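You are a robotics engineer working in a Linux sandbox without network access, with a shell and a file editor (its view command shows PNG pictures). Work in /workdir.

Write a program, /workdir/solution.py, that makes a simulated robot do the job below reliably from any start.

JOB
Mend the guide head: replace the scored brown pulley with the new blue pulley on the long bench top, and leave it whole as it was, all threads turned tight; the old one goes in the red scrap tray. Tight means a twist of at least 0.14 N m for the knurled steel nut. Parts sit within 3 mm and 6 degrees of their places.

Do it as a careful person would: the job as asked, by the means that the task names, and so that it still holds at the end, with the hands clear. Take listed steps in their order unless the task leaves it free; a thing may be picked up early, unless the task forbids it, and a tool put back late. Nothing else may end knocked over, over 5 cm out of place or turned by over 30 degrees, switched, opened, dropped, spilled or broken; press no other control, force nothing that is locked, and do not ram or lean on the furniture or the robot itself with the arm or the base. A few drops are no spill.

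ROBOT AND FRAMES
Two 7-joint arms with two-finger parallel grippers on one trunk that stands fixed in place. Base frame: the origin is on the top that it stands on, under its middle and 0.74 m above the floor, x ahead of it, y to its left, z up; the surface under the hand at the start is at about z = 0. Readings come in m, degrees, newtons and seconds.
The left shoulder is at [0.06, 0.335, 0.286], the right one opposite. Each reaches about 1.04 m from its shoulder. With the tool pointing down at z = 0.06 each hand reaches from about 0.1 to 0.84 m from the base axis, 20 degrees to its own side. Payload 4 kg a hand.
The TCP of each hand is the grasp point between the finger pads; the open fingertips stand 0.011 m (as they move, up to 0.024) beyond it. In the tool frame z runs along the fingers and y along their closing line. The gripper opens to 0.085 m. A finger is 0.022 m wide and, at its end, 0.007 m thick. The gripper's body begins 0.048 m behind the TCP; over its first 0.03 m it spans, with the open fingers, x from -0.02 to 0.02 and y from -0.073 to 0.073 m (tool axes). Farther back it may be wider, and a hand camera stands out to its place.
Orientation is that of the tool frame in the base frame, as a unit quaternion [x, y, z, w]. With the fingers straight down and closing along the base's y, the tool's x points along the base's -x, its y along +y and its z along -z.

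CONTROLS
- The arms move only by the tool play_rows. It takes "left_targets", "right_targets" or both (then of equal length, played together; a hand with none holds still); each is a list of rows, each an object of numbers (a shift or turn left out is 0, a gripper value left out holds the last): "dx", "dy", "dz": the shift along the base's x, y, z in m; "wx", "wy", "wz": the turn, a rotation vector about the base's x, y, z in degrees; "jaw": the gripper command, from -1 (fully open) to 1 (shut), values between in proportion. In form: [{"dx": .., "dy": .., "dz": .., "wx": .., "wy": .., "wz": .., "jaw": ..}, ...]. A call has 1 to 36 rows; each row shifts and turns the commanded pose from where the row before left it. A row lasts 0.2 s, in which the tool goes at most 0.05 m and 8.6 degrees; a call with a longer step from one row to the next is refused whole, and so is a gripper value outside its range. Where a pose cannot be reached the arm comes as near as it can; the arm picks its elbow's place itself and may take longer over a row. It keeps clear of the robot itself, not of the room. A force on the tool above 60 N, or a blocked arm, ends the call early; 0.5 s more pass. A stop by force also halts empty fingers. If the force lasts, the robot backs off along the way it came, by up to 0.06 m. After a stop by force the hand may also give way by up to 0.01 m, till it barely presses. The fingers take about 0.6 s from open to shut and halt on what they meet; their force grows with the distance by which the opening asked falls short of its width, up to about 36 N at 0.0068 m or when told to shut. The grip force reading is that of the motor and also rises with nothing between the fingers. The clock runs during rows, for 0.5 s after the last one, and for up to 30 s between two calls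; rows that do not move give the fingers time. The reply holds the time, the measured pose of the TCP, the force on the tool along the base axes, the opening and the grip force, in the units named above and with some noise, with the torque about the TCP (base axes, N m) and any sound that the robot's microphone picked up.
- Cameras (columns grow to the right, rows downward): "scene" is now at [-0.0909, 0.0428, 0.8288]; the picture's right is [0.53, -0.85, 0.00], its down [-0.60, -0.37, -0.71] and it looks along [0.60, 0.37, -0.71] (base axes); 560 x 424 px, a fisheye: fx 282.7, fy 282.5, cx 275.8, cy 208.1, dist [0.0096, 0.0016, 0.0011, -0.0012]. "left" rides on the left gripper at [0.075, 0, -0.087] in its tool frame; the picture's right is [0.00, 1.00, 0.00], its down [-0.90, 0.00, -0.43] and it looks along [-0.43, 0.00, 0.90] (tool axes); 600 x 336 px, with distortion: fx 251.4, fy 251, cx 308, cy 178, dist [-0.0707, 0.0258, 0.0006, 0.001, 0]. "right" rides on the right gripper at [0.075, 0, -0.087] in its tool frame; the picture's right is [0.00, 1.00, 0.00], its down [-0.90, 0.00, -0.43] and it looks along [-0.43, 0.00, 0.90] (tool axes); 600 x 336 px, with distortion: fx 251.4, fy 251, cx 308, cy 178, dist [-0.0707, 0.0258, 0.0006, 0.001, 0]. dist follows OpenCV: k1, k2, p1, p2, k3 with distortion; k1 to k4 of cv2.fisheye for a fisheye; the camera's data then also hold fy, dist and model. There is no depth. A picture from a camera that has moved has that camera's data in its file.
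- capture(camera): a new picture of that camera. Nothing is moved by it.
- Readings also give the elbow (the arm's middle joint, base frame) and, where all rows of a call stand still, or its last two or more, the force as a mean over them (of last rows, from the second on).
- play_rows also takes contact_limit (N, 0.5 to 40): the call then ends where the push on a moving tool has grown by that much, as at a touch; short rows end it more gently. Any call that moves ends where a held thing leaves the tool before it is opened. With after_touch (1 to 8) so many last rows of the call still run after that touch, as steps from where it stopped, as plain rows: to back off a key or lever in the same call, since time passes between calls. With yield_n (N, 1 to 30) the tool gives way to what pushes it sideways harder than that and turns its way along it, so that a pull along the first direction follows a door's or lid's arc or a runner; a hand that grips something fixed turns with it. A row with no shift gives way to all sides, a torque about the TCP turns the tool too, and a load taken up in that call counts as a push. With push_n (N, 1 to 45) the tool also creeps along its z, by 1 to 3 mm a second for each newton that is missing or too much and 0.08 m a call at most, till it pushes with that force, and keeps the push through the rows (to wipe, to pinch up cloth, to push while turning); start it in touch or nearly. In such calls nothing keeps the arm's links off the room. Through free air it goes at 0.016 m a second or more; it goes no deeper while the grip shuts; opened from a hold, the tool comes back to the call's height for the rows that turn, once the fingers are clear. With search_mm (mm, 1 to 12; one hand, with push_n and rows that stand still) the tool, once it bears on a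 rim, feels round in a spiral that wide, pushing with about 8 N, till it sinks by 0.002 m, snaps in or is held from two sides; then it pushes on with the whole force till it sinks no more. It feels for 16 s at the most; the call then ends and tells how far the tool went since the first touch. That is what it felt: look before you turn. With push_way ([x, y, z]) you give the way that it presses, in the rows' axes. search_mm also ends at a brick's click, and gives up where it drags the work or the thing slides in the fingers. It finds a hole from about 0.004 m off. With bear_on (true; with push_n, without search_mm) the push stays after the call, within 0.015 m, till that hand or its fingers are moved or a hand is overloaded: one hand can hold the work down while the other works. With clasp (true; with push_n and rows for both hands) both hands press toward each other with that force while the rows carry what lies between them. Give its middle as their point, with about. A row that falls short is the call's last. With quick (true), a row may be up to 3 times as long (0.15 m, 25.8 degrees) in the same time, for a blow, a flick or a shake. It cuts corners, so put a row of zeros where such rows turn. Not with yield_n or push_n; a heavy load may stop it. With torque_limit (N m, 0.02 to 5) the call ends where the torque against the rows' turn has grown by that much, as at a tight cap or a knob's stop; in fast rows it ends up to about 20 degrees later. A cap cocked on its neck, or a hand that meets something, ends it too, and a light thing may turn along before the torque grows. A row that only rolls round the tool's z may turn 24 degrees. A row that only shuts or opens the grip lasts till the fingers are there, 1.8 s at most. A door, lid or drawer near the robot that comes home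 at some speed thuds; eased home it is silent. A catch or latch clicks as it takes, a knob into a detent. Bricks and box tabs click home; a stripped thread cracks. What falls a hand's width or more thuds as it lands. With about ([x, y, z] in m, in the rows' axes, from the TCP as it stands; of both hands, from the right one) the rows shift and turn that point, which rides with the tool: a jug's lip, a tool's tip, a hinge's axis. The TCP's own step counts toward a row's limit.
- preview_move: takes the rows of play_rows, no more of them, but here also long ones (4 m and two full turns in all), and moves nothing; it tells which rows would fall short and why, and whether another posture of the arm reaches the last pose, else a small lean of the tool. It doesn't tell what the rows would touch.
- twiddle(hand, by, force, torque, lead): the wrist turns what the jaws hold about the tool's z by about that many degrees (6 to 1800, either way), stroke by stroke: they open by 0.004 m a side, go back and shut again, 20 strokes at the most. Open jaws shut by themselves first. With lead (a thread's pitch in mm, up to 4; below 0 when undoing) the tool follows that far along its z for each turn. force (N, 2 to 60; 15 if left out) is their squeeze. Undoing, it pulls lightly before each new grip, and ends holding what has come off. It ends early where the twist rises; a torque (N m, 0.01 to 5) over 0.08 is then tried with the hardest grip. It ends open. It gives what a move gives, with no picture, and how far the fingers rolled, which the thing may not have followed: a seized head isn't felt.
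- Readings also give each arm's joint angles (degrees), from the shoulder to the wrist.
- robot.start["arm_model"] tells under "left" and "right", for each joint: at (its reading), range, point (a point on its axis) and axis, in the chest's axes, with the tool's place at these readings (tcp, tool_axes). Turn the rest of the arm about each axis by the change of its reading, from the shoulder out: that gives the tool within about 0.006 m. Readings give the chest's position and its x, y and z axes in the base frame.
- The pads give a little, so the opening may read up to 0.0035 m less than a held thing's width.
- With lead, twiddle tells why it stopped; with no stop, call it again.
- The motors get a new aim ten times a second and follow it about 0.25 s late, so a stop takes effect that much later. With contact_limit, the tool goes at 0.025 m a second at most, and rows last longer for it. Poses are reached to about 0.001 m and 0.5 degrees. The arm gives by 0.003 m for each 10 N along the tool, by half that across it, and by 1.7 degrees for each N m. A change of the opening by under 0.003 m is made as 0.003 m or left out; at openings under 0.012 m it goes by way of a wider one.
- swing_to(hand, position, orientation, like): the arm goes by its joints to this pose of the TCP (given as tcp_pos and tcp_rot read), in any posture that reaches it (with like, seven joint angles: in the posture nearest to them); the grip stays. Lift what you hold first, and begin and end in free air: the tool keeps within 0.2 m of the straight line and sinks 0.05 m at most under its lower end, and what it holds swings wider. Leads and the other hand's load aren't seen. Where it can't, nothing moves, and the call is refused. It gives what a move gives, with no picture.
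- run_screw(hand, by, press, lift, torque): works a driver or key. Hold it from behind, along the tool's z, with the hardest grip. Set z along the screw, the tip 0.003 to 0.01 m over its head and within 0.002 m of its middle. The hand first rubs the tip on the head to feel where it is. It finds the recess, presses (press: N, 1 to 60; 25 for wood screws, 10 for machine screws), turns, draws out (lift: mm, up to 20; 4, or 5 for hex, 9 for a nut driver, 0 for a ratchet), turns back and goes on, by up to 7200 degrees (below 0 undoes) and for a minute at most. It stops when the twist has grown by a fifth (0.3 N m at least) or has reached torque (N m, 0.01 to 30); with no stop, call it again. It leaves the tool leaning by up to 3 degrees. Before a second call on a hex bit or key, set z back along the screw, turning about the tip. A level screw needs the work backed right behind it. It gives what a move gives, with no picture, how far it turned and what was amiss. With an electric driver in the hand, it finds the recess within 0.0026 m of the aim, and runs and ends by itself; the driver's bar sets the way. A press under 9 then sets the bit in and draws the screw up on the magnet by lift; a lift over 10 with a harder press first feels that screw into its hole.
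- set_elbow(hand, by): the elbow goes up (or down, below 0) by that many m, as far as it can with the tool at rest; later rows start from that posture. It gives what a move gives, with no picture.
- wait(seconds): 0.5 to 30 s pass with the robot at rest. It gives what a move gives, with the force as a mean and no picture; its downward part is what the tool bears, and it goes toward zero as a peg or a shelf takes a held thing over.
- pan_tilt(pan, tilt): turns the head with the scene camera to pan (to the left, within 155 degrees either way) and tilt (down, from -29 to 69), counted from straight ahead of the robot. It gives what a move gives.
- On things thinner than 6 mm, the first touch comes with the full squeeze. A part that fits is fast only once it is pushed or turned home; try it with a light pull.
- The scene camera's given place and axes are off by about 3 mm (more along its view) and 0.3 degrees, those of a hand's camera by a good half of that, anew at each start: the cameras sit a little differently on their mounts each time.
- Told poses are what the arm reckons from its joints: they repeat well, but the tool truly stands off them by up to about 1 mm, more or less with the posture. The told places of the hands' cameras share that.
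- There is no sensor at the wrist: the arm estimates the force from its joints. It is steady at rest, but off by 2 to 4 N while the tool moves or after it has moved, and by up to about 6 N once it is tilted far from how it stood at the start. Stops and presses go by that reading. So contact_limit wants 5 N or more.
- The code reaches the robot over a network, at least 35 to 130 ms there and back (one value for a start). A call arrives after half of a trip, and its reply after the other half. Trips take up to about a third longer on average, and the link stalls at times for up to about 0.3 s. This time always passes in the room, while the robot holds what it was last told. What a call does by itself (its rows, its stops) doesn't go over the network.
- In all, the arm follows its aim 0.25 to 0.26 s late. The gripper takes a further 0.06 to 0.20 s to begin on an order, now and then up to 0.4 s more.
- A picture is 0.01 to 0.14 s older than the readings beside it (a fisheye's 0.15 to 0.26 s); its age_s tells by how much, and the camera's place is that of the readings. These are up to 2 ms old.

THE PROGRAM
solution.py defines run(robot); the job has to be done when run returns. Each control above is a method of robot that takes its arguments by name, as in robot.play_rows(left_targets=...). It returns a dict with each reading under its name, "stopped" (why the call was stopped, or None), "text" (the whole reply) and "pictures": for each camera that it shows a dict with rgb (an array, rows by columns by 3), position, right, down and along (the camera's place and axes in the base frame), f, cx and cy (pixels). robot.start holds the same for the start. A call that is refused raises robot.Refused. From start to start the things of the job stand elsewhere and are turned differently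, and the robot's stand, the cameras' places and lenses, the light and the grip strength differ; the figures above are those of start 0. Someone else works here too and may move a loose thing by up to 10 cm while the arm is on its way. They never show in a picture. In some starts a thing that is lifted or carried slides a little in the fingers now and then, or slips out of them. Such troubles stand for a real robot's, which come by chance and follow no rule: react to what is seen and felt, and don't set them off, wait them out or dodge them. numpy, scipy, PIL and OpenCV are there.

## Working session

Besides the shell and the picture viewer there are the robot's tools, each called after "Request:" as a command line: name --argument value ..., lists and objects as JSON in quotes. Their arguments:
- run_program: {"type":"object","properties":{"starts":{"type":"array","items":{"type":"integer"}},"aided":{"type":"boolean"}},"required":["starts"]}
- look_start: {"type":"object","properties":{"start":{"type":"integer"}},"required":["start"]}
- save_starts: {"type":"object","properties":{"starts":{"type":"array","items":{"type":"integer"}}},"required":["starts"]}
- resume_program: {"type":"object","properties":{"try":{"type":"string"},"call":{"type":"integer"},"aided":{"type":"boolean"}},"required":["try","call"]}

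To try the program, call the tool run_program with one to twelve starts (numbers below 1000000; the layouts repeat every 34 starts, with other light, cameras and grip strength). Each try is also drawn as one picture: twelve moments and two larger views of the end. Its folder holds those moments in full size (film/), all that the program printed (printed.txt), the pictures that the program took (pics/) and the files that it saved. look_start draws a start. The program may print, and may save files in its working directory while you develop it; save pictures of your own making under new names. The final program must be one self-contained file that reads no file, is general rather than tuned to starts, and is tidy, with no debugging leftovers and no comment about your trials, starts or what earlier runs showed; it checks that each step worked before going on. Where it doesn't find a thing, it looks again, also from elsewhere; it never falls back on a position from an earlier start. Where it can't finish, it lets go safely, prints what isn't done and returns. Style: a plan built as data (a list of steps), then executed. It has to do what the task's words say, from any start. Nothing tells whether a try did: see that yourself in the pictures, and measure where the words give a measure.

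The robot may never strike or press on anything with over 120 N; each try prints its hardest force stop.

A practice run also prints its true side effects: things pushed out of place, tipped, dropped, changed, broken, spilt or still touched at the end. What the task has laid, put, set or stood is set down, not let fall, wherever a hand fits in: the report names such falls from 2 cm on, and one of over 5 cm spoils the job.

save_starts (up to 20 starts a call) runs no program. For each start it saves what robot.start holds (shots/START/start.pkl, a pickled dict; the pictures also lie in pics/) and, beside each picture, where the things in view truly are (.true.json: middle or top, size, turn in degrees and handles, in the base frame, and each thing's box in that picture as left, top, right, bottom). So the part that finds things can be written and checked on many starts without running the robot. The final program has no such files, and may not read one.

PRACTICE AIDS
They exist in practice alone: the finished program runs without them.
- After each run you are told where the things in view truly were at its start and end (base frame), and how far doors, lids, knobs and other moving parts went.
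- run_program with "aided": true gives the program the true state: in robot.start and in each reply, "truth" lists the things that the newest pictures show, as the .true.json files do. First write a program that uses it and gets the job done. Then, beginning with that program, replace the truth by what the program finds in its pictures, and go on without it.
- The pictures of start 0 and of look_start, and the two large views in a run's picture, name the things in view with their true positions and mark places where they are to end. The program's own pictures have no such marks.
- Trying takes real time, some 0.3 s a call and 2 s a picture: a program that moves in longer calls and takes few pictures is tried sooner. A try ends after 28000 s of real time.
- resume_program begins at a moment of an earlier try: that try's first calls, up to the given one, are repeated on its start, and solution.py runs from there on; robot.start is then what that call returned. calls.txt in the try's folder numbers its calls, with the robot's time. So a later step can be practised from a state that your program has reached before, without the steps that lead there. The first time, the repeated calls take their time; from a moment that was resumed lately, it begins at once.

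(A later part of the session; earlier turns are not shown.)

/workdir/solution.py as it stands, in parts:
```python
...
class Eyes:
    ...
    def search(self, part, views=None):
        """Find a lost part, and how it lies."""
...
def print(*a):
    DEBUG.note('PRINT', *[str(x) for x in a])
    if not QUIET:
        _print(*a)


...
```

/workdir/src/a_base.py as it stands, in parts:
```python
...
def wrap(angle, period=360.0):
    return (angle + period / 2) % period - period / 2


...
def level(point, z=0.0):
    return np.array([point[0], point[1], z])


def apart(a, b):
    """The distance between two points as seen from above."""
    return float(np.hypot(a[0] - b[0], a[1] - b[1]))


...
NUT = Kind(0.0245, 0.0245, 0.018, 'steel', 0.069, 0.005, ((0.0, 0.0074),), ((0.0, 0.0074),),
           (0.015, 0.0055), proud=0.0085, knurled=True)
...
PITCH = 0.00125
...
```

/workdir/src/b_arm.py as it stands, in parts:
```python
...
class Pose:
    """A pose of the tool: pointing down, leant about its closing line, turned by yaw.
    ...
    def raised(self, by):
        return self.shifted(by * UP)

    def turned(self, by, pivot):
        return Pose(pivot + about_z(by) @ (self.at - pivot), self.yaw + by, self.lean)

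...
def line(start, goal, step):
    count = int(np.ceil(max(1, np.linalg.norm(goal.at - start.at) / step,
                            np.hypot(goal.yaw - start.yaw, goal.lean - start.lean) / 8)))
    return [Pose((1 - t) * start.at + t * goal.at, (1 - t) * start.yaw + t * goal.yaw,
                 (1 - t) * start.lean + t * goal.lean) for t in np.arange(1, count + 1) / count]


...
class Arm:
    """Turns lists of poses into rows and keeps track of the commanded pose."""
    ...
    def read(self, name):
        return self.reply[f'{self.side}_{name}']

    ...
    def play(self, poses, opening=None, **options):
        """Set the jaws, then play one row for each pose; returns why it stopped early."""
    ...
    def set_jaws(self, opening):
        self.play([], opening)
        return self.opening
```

Request:
run_program --starts '[172,173,174,175,176,177,178,179,180,181,191,197]' --aided true

```text
start 172: the program ran to its end; ended at 1003 s after 469 calls; force stops 0; side effects: none; picture: runs/034_start172/film.png
truly, at the start (base frame, m): blue pulley middle [0.379, 0.393, 0.039], turned -135.0 degrees; brass spacer middle [0.379, 0.393, 0.054], turned -135.0 degrees; blue pulley middle [0.058, 0.207, 0.009], turned -137.0 degrees; brass spacer middle [0.332, 0.346, 0.054], turned -135.0 degrees; blue pulley middle [0.286, 0.3, 0.039], turned -135.0 degrees; brass spacer middle [0.286, 0.3, 0.054], turned -135.0 degrees; black bridge bar middle [0.332, 0.346, 0.065], turned -135.0 degrees; knurled steel nut middle [0.379, 0.393, 0.078], turned -135.0 degrees; knurled steel nut middle [0.286, 0.3, 0.078], turned -135.0 degrees; yellow axle cap middle [0.332, 0.346, 0.077], turned -135.0 degrees; scored brown pulley middle [0.332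, 0.346, 0.039], turned -135.0 degrees; head scrap top [0.544, 0.502, 0.004], turned -135.0 degrees; leaflet middle [0.434, 0.113, 0.133], turned -127.0 degrees; red scrap tray middle [0.544, 0.502, 0.018], turned -135.0 degrees
truly, at the end (base frame, m): blue pulley middle [0.379, 0.393, 0.039], turned -135.0 degrees; blue pulley middle [0.332, 0.346, 0.039], turned -95.0 degrees; blue pulley middle [0.286, 0.3, 0.039], turned -135.0 degrees; brass spacer middle [0.286, 0.3, 0.054], turned -135.0 degrees; black bridge bar middle [0.333, 0.347, 0.065], turned -135.0 degrees; knurled steel nut middle [0.379, 0.393, 0.078], turned -43.0 degrees; knurled steel nut middle [0.286, 0.3, 0.078], turned -51.0 degrees; yellow axle cap middle [0.332, 0.346, 0.077], turned -136.0 degrees; scored brown pulley middle [0.543, 0.502, 0.013], turned -68.0 degrees; head scrap top [0.544, 0.502, 0.004], turned -135.0 degrees; leaflet middle [0.434, 0.113, 0.133], turned -127.0 degrees; red scrap tray middle [0.544, 0.502, 0.018], turned -135.0 degrees
the new pulley slipped out of the fingers
the new pulley slipped out of the fingers
The guide head is mended.

start 173: the program ran to its end; ended at 855 s after 418 calls; force stops 0; side effects: none; picture: runs/034_start173/film.png
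truly, at the start (base frame, m): blue pulley middle [0.379, 0.393, 0.039], turned -135.0 degrees; blue pulley middle [0.206, 0.334, 0.009], turned 44.0 degrees; blue pulley middle [0.286, 0.3, 0.039], turned -135.0 degrees; brass spacer middle [0.286, 0.3, 0.054], turned -135.0 degrees; black bridge bar middle [0.332, 0.346, 0.065], turned -135.0 degrees; knurled steel nut middle [0.379, 0.393, 0.078], turned -135.0 degrees; knurled steel nut middle [0.286, 0.3, 0.078], turned -135.0 degrees; yellow axle cap middle [0.332, 0.346, 0.077], turned -135.0 degrees; scored brown pulley middle [0.332, 0.346, 0.039], turned -135.0 degrees; head scrap top [0.544, 0.502, 0.004], turned -135.0 degrees; leaflet middle [0.431, 0.081, 0.133], turned -124.0 degrees; red scrap tray middle [0.544, 0.502, 0.018], turned -135.0 degrees
truly, at the end (base frame, m): blue pulley middle [0.379, 0.393, 0.039], turned -135.0 degrees; blue pulley middle [0.332, 0.346, 0.039], turned 14.0 degrees; blue pulley middle [0.286, 0.3, 0.039], turned -135.0 degrees; brass spacer middle [0.286, 0.3, 0.054], turned -135.0 degrees; black bridge bar middle [0.333, 0.347, 0.065], turned -135.0 degrees; knurled steel nut middle [0.379, 0.393, 0.078], turned -34.0 degrees; knurled steel nut middle [0.286, 0.3, 0.078], turned 75.0 degrees; yellow axle cap middle [0.332, 0.346, 0.077], turned -134.0 degrees; scored brown pulley middle [0.546, 0.502, 0.013], turned -75.0 degrees; head scrap top [0.544, 0.502, 0.004], turned -135.0 degrees; leaflet middle [0.431, 0.081, 0.133], turned -124.0 degrees; red scrap tray middle [0.544, 0.502, 0.018], turned -135.0 degrees
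the near nut jammed before it was down
the near nut found no bare bench to stand on
The guide head is mended.

start 174: the program ran to its end; ended at 853 s after 431 calls; force stops 0; side effects: none; picture: runs/034_start174/film.png
truly, at the start (base frame, m): blue pulley middle [0.379, 0.393, 0.039], turned -135.0 degrees; blue pulley middle [0.302, 0.461, 0.009], turned -68.0 degrees; brass spacer middle [0.332, 0.346, 0.054], turned -135.0 degrees; blue pulley middle [0.286, 0.3, 0.039], turned -135.0 degrees; brass spacer middle [0.286, 0.3, 0.054], turned -135.0 degrees; black bridge bar middle [0.332, 0.346, 0.065], turned -135.0 degrees; knurled steel nut middle [0.379, 0.393, 0.078], turned -135.0 degrees; knurled steel nut middle [0.286, 0.3, 0.078], turned -135.0 degrees; yellow axle cap middle [0.332, 0.346, 0.077], turned -135.0 degrees; scored brown pulley middle [0.332, 0.346, 0.039], turned -135.0 degrees; head scrap top [0.544, 0.502, 0.004], turned -135.0 degrees; leaflet middle [0.424, 0.115, 0.133], turned -133.0 degrees; red scrap tray middle [0.544, 0.502, 0.018], turned -135.0 degrees
truly, at the end (base frame, m): blue pulley middle [0.379, 0.393, 0.039], turned -135.0 degrees; blue pulley middle [0.332, 0.347, 0.039], turned -64.0 degrees; blue pulley middle [0.286, 0.3, 0.039], turned -135.0 degrees; brass spacer middle [0.286, 0.3, 0.054], turned -135.0 degrees; black bridge bar middle [0.333, 0.347, 0.065], turned -135.0 degrees; knurled steel nut middle [0.379, 0.393, 0.078], turned -50.0 degrees; knurled steel nut middle [0.286, 0.3, 0.078], turned -54.0 degrees; yellow axle cap middle [0.332, 0.346, 0.077], turned -136.0 degrees; scored brown pulley middle [0.544, 0.503, 0.013], turned -75.0 degrees; head scrap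 top [0.544, 0.502, 0.004], turned -135.0 degrees; leaflet middle [0.424, 0.115, 0.133], turned -133.0 degrees; red scrap tray middle [0.544, 0.502, 0.018], turned -135.0 degrees
the fingers did not find the new pulley
the new pulley slipped out of the fingers
the new pulley slipped out of the fingers
The guide head is mended.

start 175: the program ran to its end; ended at 1005 s after 483 calls; force stops 0; side effects: none; picture: runs/034_start175/film.png
truly, at the start (base frame, m): blue pulley middle [0.379, 0.393, 0.039], turned -135.0 degrees; blue pulley middle [0.187, 0.337, 0.009], turned -26.0 degrees; blue pulley middle [0.286, 0.3, 0.039], turned -135.0 degrees; black bridge bar middle [0.332, 0.346, 0.065], turned -135.0 degrees; knurled steel nut middle [0.379, 0.393, 0.078], turned -135.0 degrees; knurled steel nut middle [0.286, 0.3, 0.078], turned -135.0 degrees; yellow axle cap middle [0.332, 0.346, 0.077], turned -135.0 degrees; scored brown pulley middle [0.332, 0.346, 0.039], turned -135.0 degrees; head scrap top [0.317, 0.476, 0.004], turned 54.0 degrees; red scrap tray middle [0.317, 0.476, 0.018], turned 54.0 degrees; leaflet middle [0.569, 0.223, 0.133], turned -142.0 degrees
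truly, at the end (base frame, m): blue pulley middle [0.379, 0.393, 0.039], turned -135.0 degrees; blue pulley middle [0.333, 0.347, 0.039], turned 63.0 degrees; blue pulley middle [0.286, 0.3, 0.039], turned -135.0 degrees; black bridge bar middle [0.333, 0.346, 0.065], turned -135.0 degrees; knurled steel nut middle [0.379, 0.393, 0.078], turned 89.0 degrees; knurled steel nut middle [0.286, 0.3, 0.078], turned -53.0 degrees; yellow axle cap middle [0.332, 0.346, 0.077], turned 86.0 degrees; scored brown pulley middle [0.318, 0.476, 0.013], turned -180.0 degrees; head scrap top [0.317, 0.476, 0.004], turned 54.0 degrees; red scrap tray middle [0.317, 0.476, 0.018], turned 54.0 degrees; leaflet middle [0.569, 0.223, 0.133], turned -142.0 degrees
the far nut jammed before it was down
the fingers did not find the cap
The guide head is mended.

start 176: the program ran to its end; ended at 806 s after 386 calls; force stops 0; side effects: none; picture: runs/034_start176/film.png
truly, at the start (base frame, m): blue pulley middle [0.379, 0.393, 0.039], turned -135.0 degrees; blue pulley middle [0.23, 0.387, 0.009], turned 38.0 degrees; blue pulley middle [0.286, 0.3, 0.039], turned -135.0 degrees; brass spacer middle [0.286, 0.3, 0.054], turned -135.0 degrees; black bridge bar middle [0.332, 0.346, 0.065], turned -135.0 degrees; knurled steel nut middle [0.379, 0.393, 0.078], turned -135.0 degrees; knurled steel nut middle [0.286, 0.3, 0.078], turned -135.0 degrees; yellow axle cap middle [0.332, 0.346, 0.077], turned -135.0 degrees; scored brown pulley middle [0.332, 0.346, 0.039], turned -135.0 degrees; head scrap top [0.544, 0.502, 0.004], turned -135.0 degrees; red scrap tray middle [0.544, 0.502, 0.018], turned -135.0 degrees; leaflet middle [0.577, 0.207, 0.133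], turned -128.0 degrees
truly, at the end (base frame, m): blue pulley middle [0.379, 0.393, 0.039], turned -135.0 degrees; blue pulley middle [0.333, 0.347, 0.039], turned 53.0 degrees; blue pulley middle [0.286, 0.3, 0.039], turned -135.0 degrees; brass spacer middle [0.286, 0.3, 0.054], turned -135.0 degrees; black bridge bar middle [0.333, 0.347, 0.065], turned -135.0 degrees; knurled steel nut middle [0.379, 0.393, 0.078], turned -34.0 degrees; knurled steel nut middle [0.286, 0.3, 0.078], turned -50.0 degrees; yellow axle cap middle [0.332, 0.346, 0.077], turned -135.0 degrees; scored brown pulley middle [0.546, 0.502, 0.013], turned -81.0 degrees; head scrap top [0.544, 0.502, 0.004], turned -135.0 degrees; leaflet middle [0.577, 0.207, 0.133], turned -128.0 degrees; red scrap tray middle [0.544, 0.502, 0.018], turned -135.0 degrees
the bridge slipped out of the fingers
The guide head is mended.

start 177: the program ran to its end; ended at 756 s after 357 calls; force stops 0; side effects: none; picture: runs/034_start177/film.png
truly, at the start (base frame, m): blue pulley middle [0.414, 0.429, 0.039], turned -135.0 degrees; blue pulley middle [0.34, 0.252, 0.009], turned -5.0 degrees; blue pulley middle [0.321, 0.335, 0.039], turned -135.0 degrees; brass spacer middle [0.321, 0.335, 0.054], turned -135.0 degrees; black bridge bar middle [0.368, 0.382, 0.065], turned -135.0 degrees; knurled steel nut middle [0.414, 0.429, 0.078], turned -135.0 degrees; knurled steel nut middle [0.321, 0.335, 0.078], turned -135.0 degrees; yellow axle cap middle [0.368, 0.382, 0.077], turned -135.0 degrees; scored brown pulley middle [0.368, 0.382, 0.039], turned -135.0 degrees; head scrap top [0.58, 0.537, 0.004], turned -135.0 degrees; red scrap tray middle [0.58, 0.537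, 0.018], turned -135.0 degrees; leaflet middle [0.586, 0.218, 0.133], turned -150.0 degrees
truly, at the end (base frame, m): blue pulley middle [0.414, 0.429, 0.039], turned -135.0 degrees; blue pulley middle [0.368, 0.381, 0.039], turned -81.0 degrees; blue pulley middle [0.321, 0.335, 0.039], turned -135.0 degrees; brass spacer middle [0.321, 0.335, 0.054], turned -135.0 degrees; black bridge bar middle [0.368, 0.382, 0.065], turned -135.0 degrees; knurled steel nut middle [0.414, 0.429, 0.078], turned -53.0 degrees; knurled steel nut middle [0.321, 0.335, 0.078], turned -37.0 degrees; yellow axle cap middle [0.368, 0.382, 0.077], turned -136.0 degrees; scored brown pulley middle [0.577, 0.538, 0.013], turned 165.0 degrees; head scrap top [0.58, 0.537, 0.004], turned -135.0 degrees; leaflet middle [0.586, 0.218, 0.133], turned -150.0 degrees; red scrap tray middle [0.58, 0.537, 0.018], turned -135.0 degrees
The guide head is mended.

start 178: the program ran to its end; ended at 793 s after 388 calls; force stops 0; side effects: none; picture: runs/034_start178/film.png
truly, at the start (base frame, m): blue pulley middle [0.379, 0.393, 0.039], turned -135.0 degrees; blue pulley middle [0.445, 0.349, 0.009], turned -106.0 degrees; blue pulley middle [0.286, 0.3, 0.039], turned -135.0 degrees; black bridge bar middle [0.332, 0.346, 0.065], turned -135.0 degrees; knurled steel nut middle [0.379, 0.393, 0.078], turned -135.0 degrees; knurled steel nut middle [0.286, 0.3, 0.078], turned -135.0 degrees; yellow axle cap middle [0.332, 0.346, 0.077], turned -135.0 degrees; scored brown pulley middle [0.332, 0.346, 0.039], turned -135.0 degrees; head scrap top [0.544, 0.502, 0.004], turned -135.0 degrees; leaflet middle [0.509, 0.165, 0.133], turned -131.0 degrees; red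 scrap tray middle [0.544, 0.502, 0.018], turned -135.0 degrees
truly, at the end (base frame, m): blue pulley middle [0.379, 0.393, 0.039], turned -135.0 degrees; blue pulley middle [0.332, 0.346, 0.039], turned 179.0 degrees; blue pulley middle [0.286, 0.3, 0.039], turned -135.0 degrees; black bridge bar middle [0.332, 0.346, 0.065], turned -135.0 degrees; knurled steel nut middle [0.379, 0.393, 0.078], turned -46.0 degrees; knurled steel nut middle [0.286, 0.3, 0.078], turned -109.0 degrees; yellow axle cap middle [0.332, 0.346, 0.077], turned -135.0 degrees; scored brown pulley middle [0.546, 0.504, 0.013], turned -75.0 degrees; head scrap top [0.544, 0.502, 0.004], turned -135.0 degrees; leaflet middle [0.509, 0.165, 0.133], turned -131.0 degrees; red scrap tray middle [0.544, 0.502, 0.018], turned -135.0 degrees
the fingers did not find the near nut
The guide head is mended.

start 179: the program ran to its end; ended at 744 s after 362 calls; force stops 0; side effects: none; picture: runs/034_start179/film.png
truly, at the start (base frame, m): blue pulley middle [0.414, 0.429, 0.039], turned -135.0 degrees; blue pulley middle [0.12, 0.252, 0.009], turned -130.0 degrees; brass spacer middle [0.368, 0.382, 0.054], turned -135.0 degrees; blue pulley middle [0.321, 0.335, 0.039], turned -135.0 degrees; brass spacer middle [0.321, 0.335, 0.054], turned -135.0 degrees; black bridge bar middle [0.368, 0.382, 0.065], turned -135.0 degrees; knurled steel nut middle [0.414, 0.429, 0.078], turned -135.0 degrees; knurled steel nut middle [0.321, 0.335, 0.078], turned -135.0 degrees; yellow axle cap middle [0.368, 0.382, 0.077], turned -135.0 degrees; scored brown pulley middle [0.368, 0.382, 0.039], turned -135.0 degrees; head scrap top [0.58, 0.537, 0.004], turned -135.0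 degrees; leaflet middle [0.443, 0.177, 0.133], turned -117.0 degrees; red scrap tray middle [0.58, 0.537, 0.018], turned -135.0 degrees
truly, at the end (base frame, m): blue pulley middle [0.414, 0.429, 0.039], turned -135.0 degrees; blue pulley middle [0.368, 0.382, 0.039], turned -39.0 degrees; blue pulley middle [0.321, 0.335, 0.039], turned -135.0 degrees; brass spacer middle [0.321, 0.335, 0.054], turned -135.0 degrees; black bridge bar middle [0.368, 0.382, 0.065], turned -135.0 degrees; knurled steel nut middle [0.414, 0.429, 0.078], turned -49.0 degrees; knurled steel nut middle [0.321, 0.335, 0.078], turned -54.0 degrees; yellow axle cap middle [0.368, 0.382, 0.077], turned -135.0 degrees; scored brown pulley middle [0.579, 0.537, 0.013], turned -75.0 degrees; head scrap top [0.58, 0.537, 0.004], turned -135.0 degrees; leaflet middle [0.443, 0.177, 0.133], turned -117.0 degrees; red scrap tray middle [0.58, 0.537, 0.018], turned -135.0 degrees
The guide head is mended.

start 180: the program ran to its end; ended at 954 s after 410 calls; force stops 0; side effects: none; picture: runs/034_start180/film.png
truly, at the start (base frame, m): blue pulley middle [0.344, 0.429, 0.039], turned -135.0 degrees; blue pulley middle [0.376, 0.354, 0.009], turned 120.0 degrees; brass spacer middle [0.297, 0.382, 0.054], turned -135.0 degrees; blue pulley middle [0.25, 0.335, 0.039], turned -135.0 degrees; brass spacer middle [0.25, 0.335, 0.054], turned -135.0 degrees; black bridge bar middle [0.297, 0.382, 0.065], turned -135.0 degrees; knurled steel nut middle [0.344, 0.429, 0.078], turned -135.0 degrees; knurled steel nut middle [0.25, 0.335, 0.078], turned -135.0 degrees; yellow axle cap middle [0.297, 0.382, 0.077], turned -135.0 degrees; scored brown pulley middle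 [0.297, 0.382, 0.039], turned -135.0 degrees; head scrap top [0.509, 0.537, 0.004], turned -135.0 degrees; leaflet middle [0.494, 0.168, 0.133], turned -123.0 degrees; red scrap tray middle [0.509, 0.537, 0.018], turned -135.0 degrees
truly, at the end (base frame, m): blue pulley middle [0.344, 0.429, 0.039], turned -135.0 degrees; blue pulley middle [0.297, 0.382, 0.039], turned -105.0 degrees; blue pulley middle [0.25, 0.335, 0.039], turned -135.0 degrees; brass spacer middle [0.25, 0.335, 0.054], turned -135.0 degrees; black bridge bar middle [0.297, 0.382, 0.065], turned -135.0 degrees; knurled steel nut middle [0.344, 0.429, 0.078], turned -51.0 degrees; knurled steel nut middle [0.25, 0.335, 0.078], turned -97.0 degrees; yellow axle cap middle [0.297, 0.382, 0.077], turned -135.0 degrees; scored brown pulley middle [0.511, 0.539, 0.013], turned -75.0 degrees; head scrap top [0.509, 0.537, 0.004], turned -135.0 degrees; leaflet middle [0.494, 0.168, 0.133], turned -123.0 degrees; red scrap tray middle [0.509, 0.537, 0.018], turned -135.0 degrees
the fingers did not find the bridge
The guide head is mended.

start 181: the program ran to its end; ended at 827 s after 383 calls; force stops 0; side effects: none; picture: runs/034_start181/film.png
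truly, at the start (base frame, m): blue pulley middle [0.379, 0.393, 0.039], turned -135.0 degrees; blue pulley middle [0.267, 0.472, 0.009], turned 86.0 degrees; blue pulley middle [0.286, 0.3, 0.039], turned -135.0 degrees; brass spacer middle [0.286, 0.3, 0.054], turned -135.0 degrees; black bridge bar middle [0.332, 0.346, 0.065], turned -135.0 degrees; knurled steel nut middle [0.379, 0.393, 0.078], turned -135.0 degrees; knurled steel nut middle [0.286, 0.3, 0.078], turned -135.0 degrees; yellow axle cap middle [0.332, 0.346, 0.077], turned -135.0 degrees; scored brown pulley middle [0.332, 0.346, 0.039], turned -135.0 degrees; head scrap top [0.544, 0.502, 0.004], turned -135.0 degrees; leaflet middle [0.533, 0.153, 0.133], turned -130.0 degrees; red scrap tray middle [0.544, 0.502, 0.018], turned -135.0 degrees
truly, at the end (base frame, m): blue pulley middle [0.379, 0.393, 0.039], turned -135.0 degrees; blue pulley middle [0.333, 0.346, 0.039], turned 87.0 degrees; blue pulley middle [0.286, 0.3, 0.039], turned -135.0 degrees; black bridge bar middle [0.333, 0.346, 0.065], turned -135.0 degrees; knurled steel nut middle [0.379, 0.393, 0.078], turned -31.0 degrees; knurled steel nut middle [0.286, 0.3, 0.078], turned -36.0 degrees; yellow axle cap middle [0.332, 0.346, 0.077], turned -136.0 degrees; scored brown pulley middle [0.546, 0.503, 0.013], turned -81.0 degrees; head scrap top [0.544, 0.502, 0.004], turned -135.0 degrees; leaflet middle [0.533, 0.153, 0.133], turned -130.0 degrees; red scrap tray middle [0.544, 0.502, 0.018], turned -135.0 degrees
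the bridge slipped out of the fingers
The guide head is mended.

start 191: the program ran to its end; ended at 849 s after 374 calls; force stops 0; side effects: none; picture: runs/034_start191/film.png
truly, at the start (base frame, m): blue pulley middle [0.379, 0.393, 0.039], turned -135.0 degrees; brass spacer middle [0.379, 0.393, 0.054], turned -135.0 degrees; blue pulley middle [0.032, 0.238, 0.009], turned 141.0 degrees; brass spacer middle [0.332, 0.346, 0.054], turned -135.0 degrees; blue pulley middle [0.286, 0.3, 0.039], turned -135.0 degrees; black bridge bar middle [0.332, 0.346, 0.065], turned -135.0 degrees; knurled steel nut middle [0.379, 0.393, 0.078], turned -135.0 degrees; knurled steel nut middle [0.286, 0.3, 0.078], turned -135.0 degrees; yellow axle cap middle [0.332, 0.346, 0.077], turned -135.0 degrees; scored brown pulley middle [0.332, 0.346, 0.039], turned -135.0 degrees; head scrap top [0.544, 0.502, 0.004], turned -135.0 degrees; leaflet middle [0.51, 0.152, 0.133], turned -143.0 degrees; red scrap tray middle [0.544, 0.502, 0.018], turned -135.0 degrees
truly, at the end (base frame, m): blue pulley middle [0.379, 0.393, 0.039], turned -135.0 degrees; blue pulley middle [0.332, 0.346, 0.039], turned -95.0 degrees; blue pulley middle [0.286, 0.3, 0.039], turned -135.0 degrees; brass spacer middle [0.286, 0.3, 0.054], turned -135.0 degrees; black bridge bar middle [0.333, 0.347, 0.065], turned -135.0 degrees; knurled steel nut middle [0.379, 0.393, 0.078], turned -48.0 degrees; knurled steel nut middle [0.286, 0.3, 0.078], turned -56.0 degrees; yellow axle cap middle [0.332, 0.346, 0.077], turned -135.0 degrees; scored brown pulley middle [0.546, 0.503, 0.013], turned 165.0 degrees; head scrap top [0.544, 0.502, 0.004], turned -135.0 degrees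; leaflet middle [0.51, 0.152, 0.133], turned -143.0 degrees; red scrap tray middle [0.544, 0.502, 0.018], turned -135.0 degrees
The guide head is mended.

start 197: the program ran to its end; ended at 723 s after 369 calls; force stops 0; side effects: none; picture: runs/034_start197/film.png
truly, at the start (base frame, m): blue pulley middle [0.379, 0.464, 0.039], turned -135.0 degrees; brass spacer middle [0.379, 0.464, 0.054], turned -135.0 degrees; brass spacer middle [0.332, 0.417, 0.054], turned -135.0 degrees; blue pulley middle [0.286, 0.371, 0.039], turned -135.0 degrees; brass spacer middle [0.286, 0.371, 0.054], turned -135.0 degrees; black bridge bar middle [0.332, 0.417, 0.065], turned -135.0 degrees; knurled steel nut middle [0.379, 0.464, 0.078], turned -135.0 degrees; knurled steel nut middle [0.286, 0.371, 0.078], turned -135.0 degrees; yellow axle cap middle [0.332, 0.417, 0.077], turned -135.0 degrees; scored brown pulley middle [0.332, 0.417, 0.039], turned -135.0 degrees; head scrap top [0.544, 0.573, 0.004], turned -135.0 degrees; leaflet middle [0.578, 0.27, 0.133], turned -129.0 degrees; red scrap tray middle [0.544, 0.573, 0.018], turned -135.0 degrees
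truly, at the end (base frame, m): blue pulley middle [0.379, 0.464, 0.039], turned -135.0 degrees; blue pulley middle [0.333, 0.417, 0.039], turned -142.0 degrees; blue pulley middle [0.286, 0.371, 0.039], turned -135.0 degrees; brass spacer middle [0.286, 0.371, 0.054], turned -135.0 degrees; black bridge bar middle [0.333, 0.418, 0.065], turned -135.0 degrees; knurled steel nut middle [0.379, 0.464, 0.078], turned -52.0 degrees; knurled steel nut middle [0.286, 0.371, 0.078], turned -50.0 degrees; yellow axle cap middle [0.332, 0.417, 0.077], turned -135.0 degrees; scored brown pulley middle [0.542, 0.573, 0.013], turned -75.0 degrees; head scrap top [0.544, 0.573, 0.004], turned -135.0 degrees; leaflet middle [0.578, 0.27, 0.133], turned -129.0 degrees; red scrap tray middle [0.544, 0.573, 0.018], turned -135.0 degrees
The guide head is mended.
```

```bash
cd /workdir; for s in 173 175; do echo == $s; grep -B42 -A3 'PRINT the .* jammed' runs/034_start$s/log.txt | grep -vE 'PIC|reach_for|stroke_for' | sed -E 's/ j \[.*sag-?[0-9.]+//; s/stopped in row ([0-9]+) \(left hand\): the (torque|force).*/STOP \1 \2/; s/\{.*\}//' | cut -c1-120; done
```

```text
== 173
STEP fit bridge
   209 t441.2 n11 [0.3465, 0.5316, 0.0954] y-180.0 l0.0 F [-0.8, 1.5, 0.8] Tz -0.08 w 0.0375 0.0   
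 E check <bridge loose [0.3461, 0.5319, 0.0045] t0> -> True cpu0.1
  TRUE bridge err mm [-0.9, 0.9, -0.5] tilt 0 est 0
   211 t442.4 n2 [0.346, 0.5313, 0.0651] y-179.9 l-0.0 F [-2.0, -0.5, 1.4] Tz 0.06 w 0.0375 0.1   
   212 t444.8 n9 [0.3467, 0.5313, 0.0258] y-180.0 l0.0 F [-1.1, 0.7, 1.5] Tz 0.06 w 0.0375 0.1   
   213 t446.0 n1 [0.3467, 0.5314, 0.0257] y-180.0 l0.0 F [-1.0, 1.5, 1.5] Tz 0.13 w 0.0239 40.8   
 H close_on <bridge loose [0.3461, 0.5319, 0.0045] t0> G([0.3461, 0.5319, 0.0255] y-180 l0) w0.024 rest0 tilt0.0 True ->
   214 t447.8 n6 [0.3463, 0.5317, 0.0657] y-180.0 l0.0 F [-2.4, 2.0, -1.2] Tz 0.0 w 0.0239 41.0   
   216 t450.4 n10 [0.3324, 0.3468, 0.1214] y-135.1 l-0.1 F [-1.1, 1.8, 1.4] Tz 0.04 w 0.0239 40.6   
 H approach  -> ([0.3324, 0.3472, 0.0855] y-135 l0) cpu0.0
   217 t454.1 n15 [0.3332, 0.3475, 0.0857] y-135.1 l-0.1 F [-0.8, 0.5, 0.2] Tz -0.02 w 0.0239 40.7   ["STOP 15 force
 H lower_to ([0.3324, 0.3472, 0.0855] y-135 l0) -> 0.0002 cpu0.0
   218 t456.1 n6 [0.3326, 0.3475, 0.1561] y-134.6 l0.1 F [-1.7, 0.2, -0.6] Tz -0.25 w 0.038 0.0   
 E check <bridge fitted [0.3322, 0.3473, 0.0645] t0> -> True cpu0.1
  TRUE bridge err mm [-0.8, 0.3, -0.5] tilt 0 est 0
STEP screw_on near nut
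   221 t458.8 n9 [0.3457, 0.2192, 0.0988] y-135.2 l0.0 F [-1.4, 0.3, 1.2] Tz 0.06 w 0.038 0.1   
 E check <near nut loose [0.3466, 0.2202, 0.009] t0> -> True cpu0.0
  TRUE near nut err mm [0.6, 1.2, 0.0] tilt 0 est 0
   223 t459.9 n2 [0.3463, 0.2207, 0.0688] y-135.1 l0.0 F [-1.3, 2.2, 0.5] Tz -0.09 w 0.038 0.0   
   224 t462.1 n8 [0.3465, 0.2205, 0.0289] y-135.1 l0.0 F [-0.3, 0.1, 1.1] Tz 0.16 w 0.038 0.0   
   225 t463.1 n1 [0.3463, 0.2204, 0.0286] y-135.1 l0.0 F [-0.2, 0.1, 1.0] Tz 0.16 w 0.0248 40.9   
 H close_on <near nut loose [0.3466, 0.2202, 0.009] t0> G([0.3466, 0.2202, 0.029] y-135 l0) w0.024 rest0 tilt0.0 True ->
   226 t464.7 n5 [0.3468, 0.2203, 0.0686] y-135.1 l0.0 F [-1.3, -0.4, -0.6] Tz 0.02 w 0.0248 40.6   
   228 t468.1 n13 [0.2862, 0.3002, 0.1249] y-60.0 l0.2 F [-0.9, 0.4, 1.1] Tz -0.09 w 0.0248 40.3   
 H approach  -> ([0.2857, 0.3004, 0.1065] y-60 l0) cpu0.0
   229 t470.4 n9 [0.2857, 0.3005, 0.106] y-60.1 l0.1 F [0.0, 1.3, 2.1] Tz 0.16 w 0.0248 41.0   ["STOP 9 force
 H lower_to ([0.2857, 0.3004, 0.1065] y-60 l0) -> -0.0005 cpu0.0
   230 t472.9 n8 [0.2862, 0.2993, 0.1056] y-199.9 l-0.0 F [0.5, -1.4, 4.0] Tz 0.06 w 0.0248 41.5   
   231 t475.7 n9 [0.2858, 0.2995, 0.1049] y-59.3 l-0.1 F [0.1, 1.4, 1.7] Tz -0.14 w 0.0357 0.1   
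   232 t476.9 n1 [0.2862, 0.2996, 0.1048] y-59.6 l-0.1 F [0.7, 1.4, 1.6] Tz -0.16 w 0.0244 40.7   
   233 t481.6 n8 [0.2855, 0.2999, 0.1041] y-199.9 l-0.2 F [0.2, -1.2, 1.4] Tz 0.12 w 0.0244 40.0   ['STOP 8 torque
   234 t484.4 n9 [0.2863, 0.3, 0.1042] y-59.9 l-0.3 F [-0.1, 0.3, -1.2] Tz -0.09 w 0.0352 0.0   
   235 t485.4 n1 [0.2858, 0.3002, 0.1046] y-59.9 l-0.3 F [-1.3, -1.2, -0.1] Tz -0.2 w 0.0248 41.0   
   236 t486.5 n4 [0.2858, 0.3002, 0.1046] y-67.6 l-0.3 F [0.1, 1.0, 1.4] Tz 0.15 w 0.0248 40.6   ['STOP 3 torque
PRINT the near nut jammed before it was down
   237 t488.5 n6 [0.2856, 0.3002, 0.1753] y-67.6 l-0.3 F [-1.1, 0.9, 0.7] Tz 0.09 w 0.0389 0.1   
   239 t493.2 n20 [0.2857, 0.3005, 0.1681] y-199.8 l-0.3 F [-0.9, 1.5, 1.3] Tz 0.12 w 0.0389 0.0   
== 175
   296 t601.2 n9 [0.3791, 0.3932, 0.1065] y-69.8 l0.1 F [0.5, 1.4, 0.6] Tz 0.18 w 0.0249 32.8   ["STOP 9 force
 H lower_to ([0.3793, 0.3932, 0.1065] y-70 l0) -> 0.0 cpu0.0
   297 t604.0 n8 [0.3789, 0.3928, 0.106] y-210.1 l0.0 F [-1.1, -1.1, 6.6] Tz 0.11 w 0.0249 32.2   
   298 t607.1 n9 [0.3794, 0.3928, 0.1056] y-69.7 l-0.3 F [-0.1, 1.1, -0.5] Tz 0.18 w 0.0356 0.1   
   299 t608.1 n1 [0.379, 0.3937, 0.1048] y-69.8 l-0.2 F [-0.5, -0.2, 0.5] Tz 0.17 w 0.0244 32.7   
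   300 t610.4 n8 [0.379, 0.3928, 0.1043] y-209.9 l0.0 F [-0.7, -1.8, 2.5] Tz 0.1 w 0.0244 32.3   
   301 t613.3 n9 [0.3794, 0.3926, 0.1049] y-69.8 l0.0 F [-0.2, 0.0, -0.7] Tz 0.07 w 0.0353 0.0   
   302 t614.3 n1 [0.3788, 0.3937, 0.105] y-70.2 l0.2 F [-0.7, 1.8, -0.6] Tz 0.05 w 0.0249 32.2   
   303 t616.6 n8 [0.3794, 0.3925, 0.1044] y-209.9 l0.2 F [-1.1, -0.9, 2.2] Tz 0.03 w 0.0249 32.8   
   304 t619.3 n9 [0.3794, 0.3929, 0.1043] y-69.9 l0.1 F [-0.4, 1.4, -1.8] Tz 0.03 w 0.0361 0.0   
   305 t620.2 n1 [0.3789, 0.3936, 0.1044] y-70.0 l0.1 F [-1.1, 0.6, -1.6] Tz 0.07 w 0.0249 32.5   
   306 t622.6 n8 [0.3793, 0.3923, 0.1037] y-210.0 l-0.1 F [0.2, -0.6, 1.8] Tz -0.1 w 0.0249 32.9   
   307 t625.3 n9 [0.3794, 0.3925, 0.1038] y-69.7 l-0.2 F [-0.4, 1.5, -0.4] Tz -0.05 w 0.0356 0.0   
   308 t626.5 n1 [0.379, 0.3934, 0.1036] y-69.9 l-0.1 F [-1.0, 0.0, -0.1] Tz 0.0 w 0.0244 32.9   
   309 t629.2 n8 [0.3789, 0.3929, 0.1031] y-210.0 l0.1 F [-3.4, -3.2, 1.1] Tz 0.2 w 0.0244 32.6   
   310 t632.3 n9 [0.3794, 0.393, 0.1035] y-69.8 l-0.3 F [0.0, 0.9, -0.9] Tz 0.07 w 0.0353 0.0   
   311 t633.4 n1 [0.3793, 0.3931, 0.103] y-70.2 l-0.1 F [-0.7, -0.1, -0.6] Tz 0.08 w 0.0249 32.7   
   312 t635.8 n8 [0.3791, 0.3929, 0.1025] y-210.3 l-0.1 F [-3.6, -0.7, 2.0] Tz 0.06 w 0.0249 33.2   
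   313 t638.9 n9 [0.3795, 0.3931, 0.1023] y-69.6 l-0.1 F [0.5, 0.7, -0.5] Tz 0.27 w 0.0361 0.1   
   314 t639.9 n1 [0.3792, 0.3928, 0.1025] y-69.8 l-0.1 F [0.2, -1.9, 0.8] Tz 0.22 w 0.0249 32.7   
   315 t642.2 n8 [0.3787, 0.393, 0.1021] y-210.1 l0.0 F [-1.3, -1.3, 1.9] Tz 0.25 w 0.0249 33.1   
   316 t645.6 n9 [0.3793, 0.3935, 0.1023] y-69.6 l-0.1 F [0.2, -0.1, -0.4] Tz -0.05 w 0.0356 0.2   
   317 t646.8 n1 [0.3789, 0.3934, 0.1023] y-70.2 l-0.1 F [-0.9, -0.8, -0.1] Tz -0.03 w 0.0244 32.7   
   318 t650.3 n8 [0.3794, 0.3927, 0.1017] y-210.2 l-0.1 F [-2.0, -3.1, 1.6] Tz 0.06 w 0.0244 32.9   
   319 t653.0 n9 [0.3792, 0.3936, 0.1018] y-69.8 l0.0 F [-0.3, 0.6, -1.0] Tz 0.03 w 0.0353 0.0   
   320 t654.2 n1 [0.3789, 0.3934, 0.1017] y-69.8 l0.0 F [-0.7, 0.0, -0.6] Tz 0.0 w 0.0249 33.3   
   321 t657.3 n8 [0.3789, 0.3927, 0.101] y-210.3 l0.1 F [-2.0, -2.0, 0.2] Tz -0.08 w 0.0249 32.8   
   322 t660.4 n9 [0.3796, 0.3933, 0.1011] y-69.6 l0.1 F [-0.3, 0.3, -0.3] Tz 0.03 w 0.0356 0.1   
   323 t661.6 n1 [0.3792, 0.393, 0.101] y-70.3 l0.1 F [-1.3, -0.6, -0.7] Tz -0.02 w 0.0249 32.3   
   324 t664.3 n8 [0.3788, 0.3927, 0.1004] y-209.9 l0.0 F [-4.0, -2.2, 2.4] Tz -0.07 w 0.0249 32.9   
   325 t667.9 n9 [0.3798, 0.3932, 0.1005] y-69.6 l0.1 F [0.4, 0.6, -0.7] Tz -0.01 w 0.0356 0.1   
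   326 t669.0 n1 [0.3788, 0.3936, 0.1004] y-69.8 l0.2 F [-1.2, 1.1, 0.5] Tz 0.0 w 0.0244 32.7   
   327 t671.7 n8 [0.3793, 0.3927, 0.1] y-210.1 l0.1 F [-1.2, -2.6, 0.4] Tz 0.05 w 0.0244 32.6   
   328 t675.0 n9 [0.3795, 0.3932, 0.1007] y-69.9 l-0.2 F [-0.2, -0.7, -0.3] Tz -0.04 w 0.0353 0.0   
   329 t676.2 n1 [0.379, 0.393, 0.1006] y-70.1 l-0.2 F [-0.9, -1.4, -0.2] Tz -0.02 w 0.0249 33.0   
   330 t678.9 n8 [0.3787, 0.3929, 0.0997] y-209.8 l0.0 F [-3.9, -1.5, 2.2] Tz 0.2 w 0.0249 32.7   
   331 t682.0 n9 [0.3792, 0.3937, 0.0997] y-69.6 l0.1 F [0.2, 1.0, -0.5] Tz -0.01 w 0.0356 0.1   
   332 t683.2 n1 [0.3789, 0.3935, 0.0998] y-69.6 l0.1 F [-0.6, -0.2, -0.4] Tz -0.15 w 0.0249 33.1   
   333 t684.5 n8 [0.3791, 0.3935, 0.0997] y-98.8 l-0.0 F [0.6, 0.1, -0.8] Tz -0.06 w 0.0249 32.3   ['STOP 4 torque
   334 t686.1 n4 [0.3792, 0.393, 0.0996] y-69.8 l0.3 F [0.0, 0.5, -0.4] Tz -0.04 w 0.0356 0.0   
   335 t687.2 n1 [0.3791, 0.3931, 0.0997] y-69.9 l0.2 F [-0.1, -0.1, -0.4] Tz -0.07 w 0.0249 33.0   
   336 t688.2 n4 [0.3791, 0.3931, 0.0997] y-76.8 l0.3 F [-0.3, 1.2, -0.1] Tz 0.25 w 0.0249 32.6   ['STOP 3 torque
PRINT the far nut jammed before it was down
   337 t690.4 n6 [0.3789, 0.3935, 0.1697] y-76.8 l0.2 F [0.4, 1.1, -2.9] Tz -0.11 w 0.0389 0.0   
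   339 t695.1 n20 [0.3795, 0.3932, 0.1677] y-210.1 l-0.1 F [0.8, 0.8, -0.2] Tz 0.1 w 0.0389 0.1   
```

```bash
cd /workdir; cat > dev/x_nuttest.py <<'EOF'


def turning(start, by, axis, lead, step=23):
    count = int(np.ceil(abs(by) / step))
    return [start.turned(angle, axis).raised(lead * angle / 360) for angle in np.linspace(0, by, count + 1)]


def run(robot):
    arm = Arm(robot, 'left')
    axis = np.array([0.3793, 0.3932, 0.0])
    def nut():
        T = robot.capture(camera='left')['truth']
        T = T['things'] if isinstance(T, dict) else T
        t = min((t for t in T if 'nut' in t['name']), key=lambda t: apart(t['centre'], axis))
        return t['yaw'], t['centre'][2], t['tilt']
    tz = lambda: arm.read('torque')[2]
    y0 = arm.pose.yaw + wrap(-70 - arm.pose.yaw)
    print(arm.pose.yaw, nut())
    z = 0.0997
    for k, by in enumerate([24, 24, 140, 140, 48] + [24] * 9 + [140, 24, 24]):
        top = Pose(level(axis, max(z, 0.098)), y0)
        arm.play(line(arm.pose, top, 0.01), NUT.width + 0.011)
        arm.set_jaws(0.0)
        t0 = tz()
        way = turning(top.raised(-0.001), -by, axis, PITCH, 8 if by < 100 else 23)
        arm.play(way)
        t1, h = tz(), re.findall('heard.*', arm.reply['text'])
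        arm.play([arm.pose] * 3)
        t2 = tz()
        arm.set_jaws(NUT.width + 0.011)
        t3 = tz()
        arm.play([arm.pose] * 3)
        print(by, 'Tz', t0, t1, t2, '| open', t3, tz(), 'diff', round(t1 - t3, 2), nut(), h)
        z -= PITCH * by / 360
EOF
cat src/a_base.py src/b_arm.py dev/x_nuttest.py > solution.py
cat > dev/t_stops.py <<'EOF'
import re,glob,collections
rows=[]
for d in sorted(glob.glob('runs/0[23]*_start*/log.txt')):
    if d.split('/')[1][:3] in ('028','021','022','024','025','026'): continue
    top=None
    for l in open(d):
        if l.startswith('STEP') or 'TROUBLE' in l or 'PRINT' in l:
            if top is not None and stops: rows.append((d.split('/')[1],stops))
            top=None
        m=re.search(r'H lower_to \(\[.*?, 0\.10\d*\] y(-?\d+)',l)
        if m and top is None: top=int(m.group(1)); turns=0; stops=[]
        m=re.search(r'\] y(-?[\d.]+) l.*torque_limit\': ([\d.]+)',l)
        if m and top is not None:
            a=(top-float(m.group(1))+20)%360-20; turns+=a/360
            if 'stopped in row' in l: stops.append((round(turns,2),round(a)))
print(len(rows))
first=collections.Counter()
for n,s in rows:
    early=[x for x in s if x[0]<5.7]
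    if early or len(s)!=2: print(n,s)
    else: first[round(s[0][0],1)]+=1
print(sorted(first.items()))
EOF
python3 dev/t_stops.py
```

```text
138
020_start107 [(0.1, 35), (6.02, 140), (6.11, 3), (6.12, 3)]
020_start110 [(5.97, 46), (6.05, 2), (6.14, 2), (6.16, 6)]
020_start112 [(1.47, 27), (3.89, 41), (6.01, 36), (6.04, 9)]
020_start112 [(5.19, 44), (6.08, 11), (6.18, 7), (6.2, 7)]
020_start114 [(2.6, 97), (5.99, 70), (6.03, 14)]
020_start115 [(1.55, 140), (6.01, 40), (6.05, 14)]
020_start115 [(4.03, 53), (6.0, 121), (6.02, 6)]
023_start116 [(6.03, 66), (6.13, 5), (6.14, 4)]
023_start117 [(0.12, 44), (6.01, 125), (6.01, 3)]
023_start124 [(0.65, 94), (5.99, 71), (6.01, 9)]
023_start124 [(4.8, 49), (6.06, 3), (6.13, 27)]
023_start125 [(6.03, 66), (6.11, 2), (6.2, 2), (6.2, 2)]
027_start129 [(0.24, 86), (6.04, 97), (6.06, 6)]
027_start130 [(0.78, 140), (3.08, 99), (5.22, 38), (6.06, 134), (6.1, 14)]
027_start132 [(5.72, 99), (6.02, 77), (6.04, 10)]
027_start133 [(2.42, 33), (5.72, 36), (5.97, 57), (6.01, 15)]
027_start136 [(0.31, 113), (5.98, 48), (6.01, 10)]
027_start136 [(0.09, 34), (6.05, 12), (6.13, 30)]
029_start134 [(6.05, 82), (6.21, 25), (6.27, 22)]
029_start137 [(4.06, 56), (6.09, 2), (6.1, 4)]
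029_start141 [(6.0, 65), (6.09, 3), (6.1, 2)]
029_start142 [(1.79, 86), (4.1, 98), (5.81, 25), (6.01, 43), (6.03, 7)]
029_start142 [(1.55, 140), (5.71, 67), (6.05, 93), (6.06, 2)]
029_start145 [(0.43, 14), (1.84, 57), (6.01, 69), (6.03, 9)]
029_start147 [(0.19, 68), (6.0, 104), (6.03, 10)]
032_start150 [(1.75, 69), (6.03, 106), (6.13, 5), (6.13, 3)]
032_start150 [(5.74, 105), (6.06, 84), (6.13, 25)]
032_start154 [(1.71, 18), (5.95, 98), (5.99, 12)]
032_start158 [(6.01, 72), (6.1, 2), (6.13, 11)]
033_start161 [(3.89, 140), (6.03, 42), (6.07, 13)]
033_start163 [(1.45, 100), (3.59, 45), (4.07, 140), (6.05, 126), (6.08, 9)]
033_start163 [(0.5, 39), (6.02, 138), (6.03, 5)]
033_start166 [(0.25, 90), (6.05, 95), (6.06, 5)]
033_start168 [(0.32, 116), (2.07, 40), (6.05, 4), (6.07, 7)]
033_start169 [(0.92, 51), (2.56, 140), (4.76, 62), (5.98, 131), (6.02, 14)]
033_start169 [(2.66, 117), (6.03, 63), (6.06, 13)]
033_start170 [(0.74, 125), (6.01, 49), (6.04, 11)]
033_start170 [(1.17, 140), (6.0, 28), (6.02, 6)]
034_start172 [(3.5, 139), (5.09, 123), (6.06, 41), (6.26, 41), (6.28, 7)]
034_start172 [(0.17, 60), (2.42, 80), (5.95, 118), (6.04, 3), (6.12, 29)]
034_start173 [(0.78, 140), (0.8, 8)]
034_start175 [(5.49, 16), (6.22, 94), (6.23, 2)]
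034_start175 [(4.75, 29), (4.77, 7)]
034_start175 [(2.64, 110), (6.02, 66), (6.04, 7)]
034_start177 [(2.72, 140), (6.02, 37), (6.11, 5), (6.13, 6)]
034_start178 [(0.95, 64), (1.54, 41), (5.98, 32), (6.0, 7)]
034_start178 [(2.6, 100), (6.2, 6), (6.26, 20)]
034_start180 [(0.07, 27), (6.02, 14), (6.06, 14)]
034_start181 [(6.0, 64), (6.08, 1), (6.14, 20)]
034_start197 [(0.12, 44), (4.65, 56), (6.02, 44), (6.06, 15)]
[(6.0, 77), (6.1, 7), (6.2, 3), (6.3, 1)]
```

Request:
resume_program --try "034_start175" --call 336 --aided true

```text
start 175: the program ran to its end; ended at 830 s after 120 calls; force stops 0; side effects: none; picture: runs/035_start175/film.png
truly, at the start (base frame, m): blue pulley middle [0.379, 0.393, 0.039], turned -135.0 degrees; blue pulley middle [0.187, 0.337, 0.009], turned -26.0 degrees; blue pulley middle [0.286, 0.3, 0.039], turned -135.0 degrees; black bridge bar middle [0.332, 0.346, 0.065], turned -135.0 degrees; knurled steel nut middle [0.379, 0.393, 0.078], turned -135.0 degrees; knurled steel nut middle [0.286, 0.3, 0.078], turned -135.0 degrees; yellow axle cap middle [0.332, 0.346, 0.077], turned -135.0 degrees; scored brown pulley middle [0.332, 0.346, 0.039], turned -135.0 degrees; head scrap top [0.317, 0.476, 0.004], turned 54.0 degrees; red scrap tray middle [0.317, 0.476, 0.018], turned 54.0 degrees; leaflet middle [0.569, 0.223, 0.133], turned -142.0 degrees
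truly, at the end (base frame, m): blue pulley middle [0.379, 0.393, 0.039], turned -135.0 degrees; brass spacer middle [0.379, 0.393, 0.054], turned -135.0 degrees; blue pulley middle [0.333, 0.347, 0.039], turned 63.0 degrees; blue pulley middle [0.286, 0.3, 0.039], turned -135.0 degrees; brass spacer middle [0.286, 0.3, 0.054], turned -135.0 degrees; black bridge bar middle [0.333, 0.346, 0.065], turned -135.0 degrees; knurled steel nut middle [0.379, 0.393, 0.078], turned -35.0 degrees; knurled steel nut middle [0.286, 0.3, 0.078], turned -53.0 degrees; yellow axle cap middle [0.389, 0.29, 0.008], turned 165.0 degrees; scored brown pulley middle [0.318, 0.476, 0.013], turned -180.0 degrees; head scrap top [0.317, 0.476, 0.004], turned 54.0 degrees; red scrap tray middle [0.317, 0.476, 0.018], turned 54.0 degrees; leaflet middle [0.569, 0.223, 0.133], turned -142.0 degrees
-76.76501957778353 (51.0, 0.08, 0)
24 Tz 0.15 0.17 0.17 | open 0.09 0.08 diff 0.08 (26.0, 0.08, 0) []
24 Tz 0.25 -0.06 -0.05 | open -0.1 -0.12 diff 0.04 (2.0, 0.08, 0) []
140 Tz 0.07 0.07 0.05 | open 0.05 0.04 diff 0.02 (-138.0, 0.079, 0) []
140 Tz 0.05 0.08 0.1 | open 0.08 0.08 diff 0.0 (82.0, 0.079, 0) []
48 Tz 0.1 0.1 0.1 | open 0.19 0.2 diff -0.09 (34.0, 0.079, 0) []
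24 Tz 0.05 0.05 0.05 | open 0.04 0.04 diff 0.01 (10.0, 0.079, 0) []
24 Tz 0.0 0.1 0.13 | open 0.13 0.12 diff -0.03 (-15.0, 0.079, 0) []
24 Tz -0.06 0.29 0.24 | open 0.02 0.02 diff 0.27 (-35.0, 0.078, 0) []
24 Tz 0.09 0.37 0.34 | open 0.13 0.14 diff 0.24 (-35.0, 0.078, 0) []
24 Tz -0.18 0.42 0.4 | open 0.14 0.13 diff 0.28 (-35.0, 0.078, 0) []
24 Tz 0.14 0.35 0.33 | open 0.06 0.07 diff 0.29 (-35.0, 0.078, 0) []
24 Tz 0.14 0.44 0.41 | open 0.15 0.15 diff 0.29 (-35.0, 0.078, 0) []
24 Tz 0.1 0.35 0.3 | open 0.06 0.06 diff 0.29 (-35.0, 0.078, 0) []
24 Tz 0.09 0.43 0.42 | open 0.13 0.13 diff 0.3 (-35.0, 0.078, 0) []
140 Tz 0.06 0.32 0.28 | open -0.04 -0.03 diff 0.36 (-35.0, 0.078, 0) []
24 Tz 0.15 0.37 0.32 | open 0.1 0.09 diff 0.27 (-35.0, 0.078, 0) []
24 Tz -0.06 0.34 0.29 | open -0.01 -0.01 diff 0.35 (-35.0, 0.078, 0) []
```

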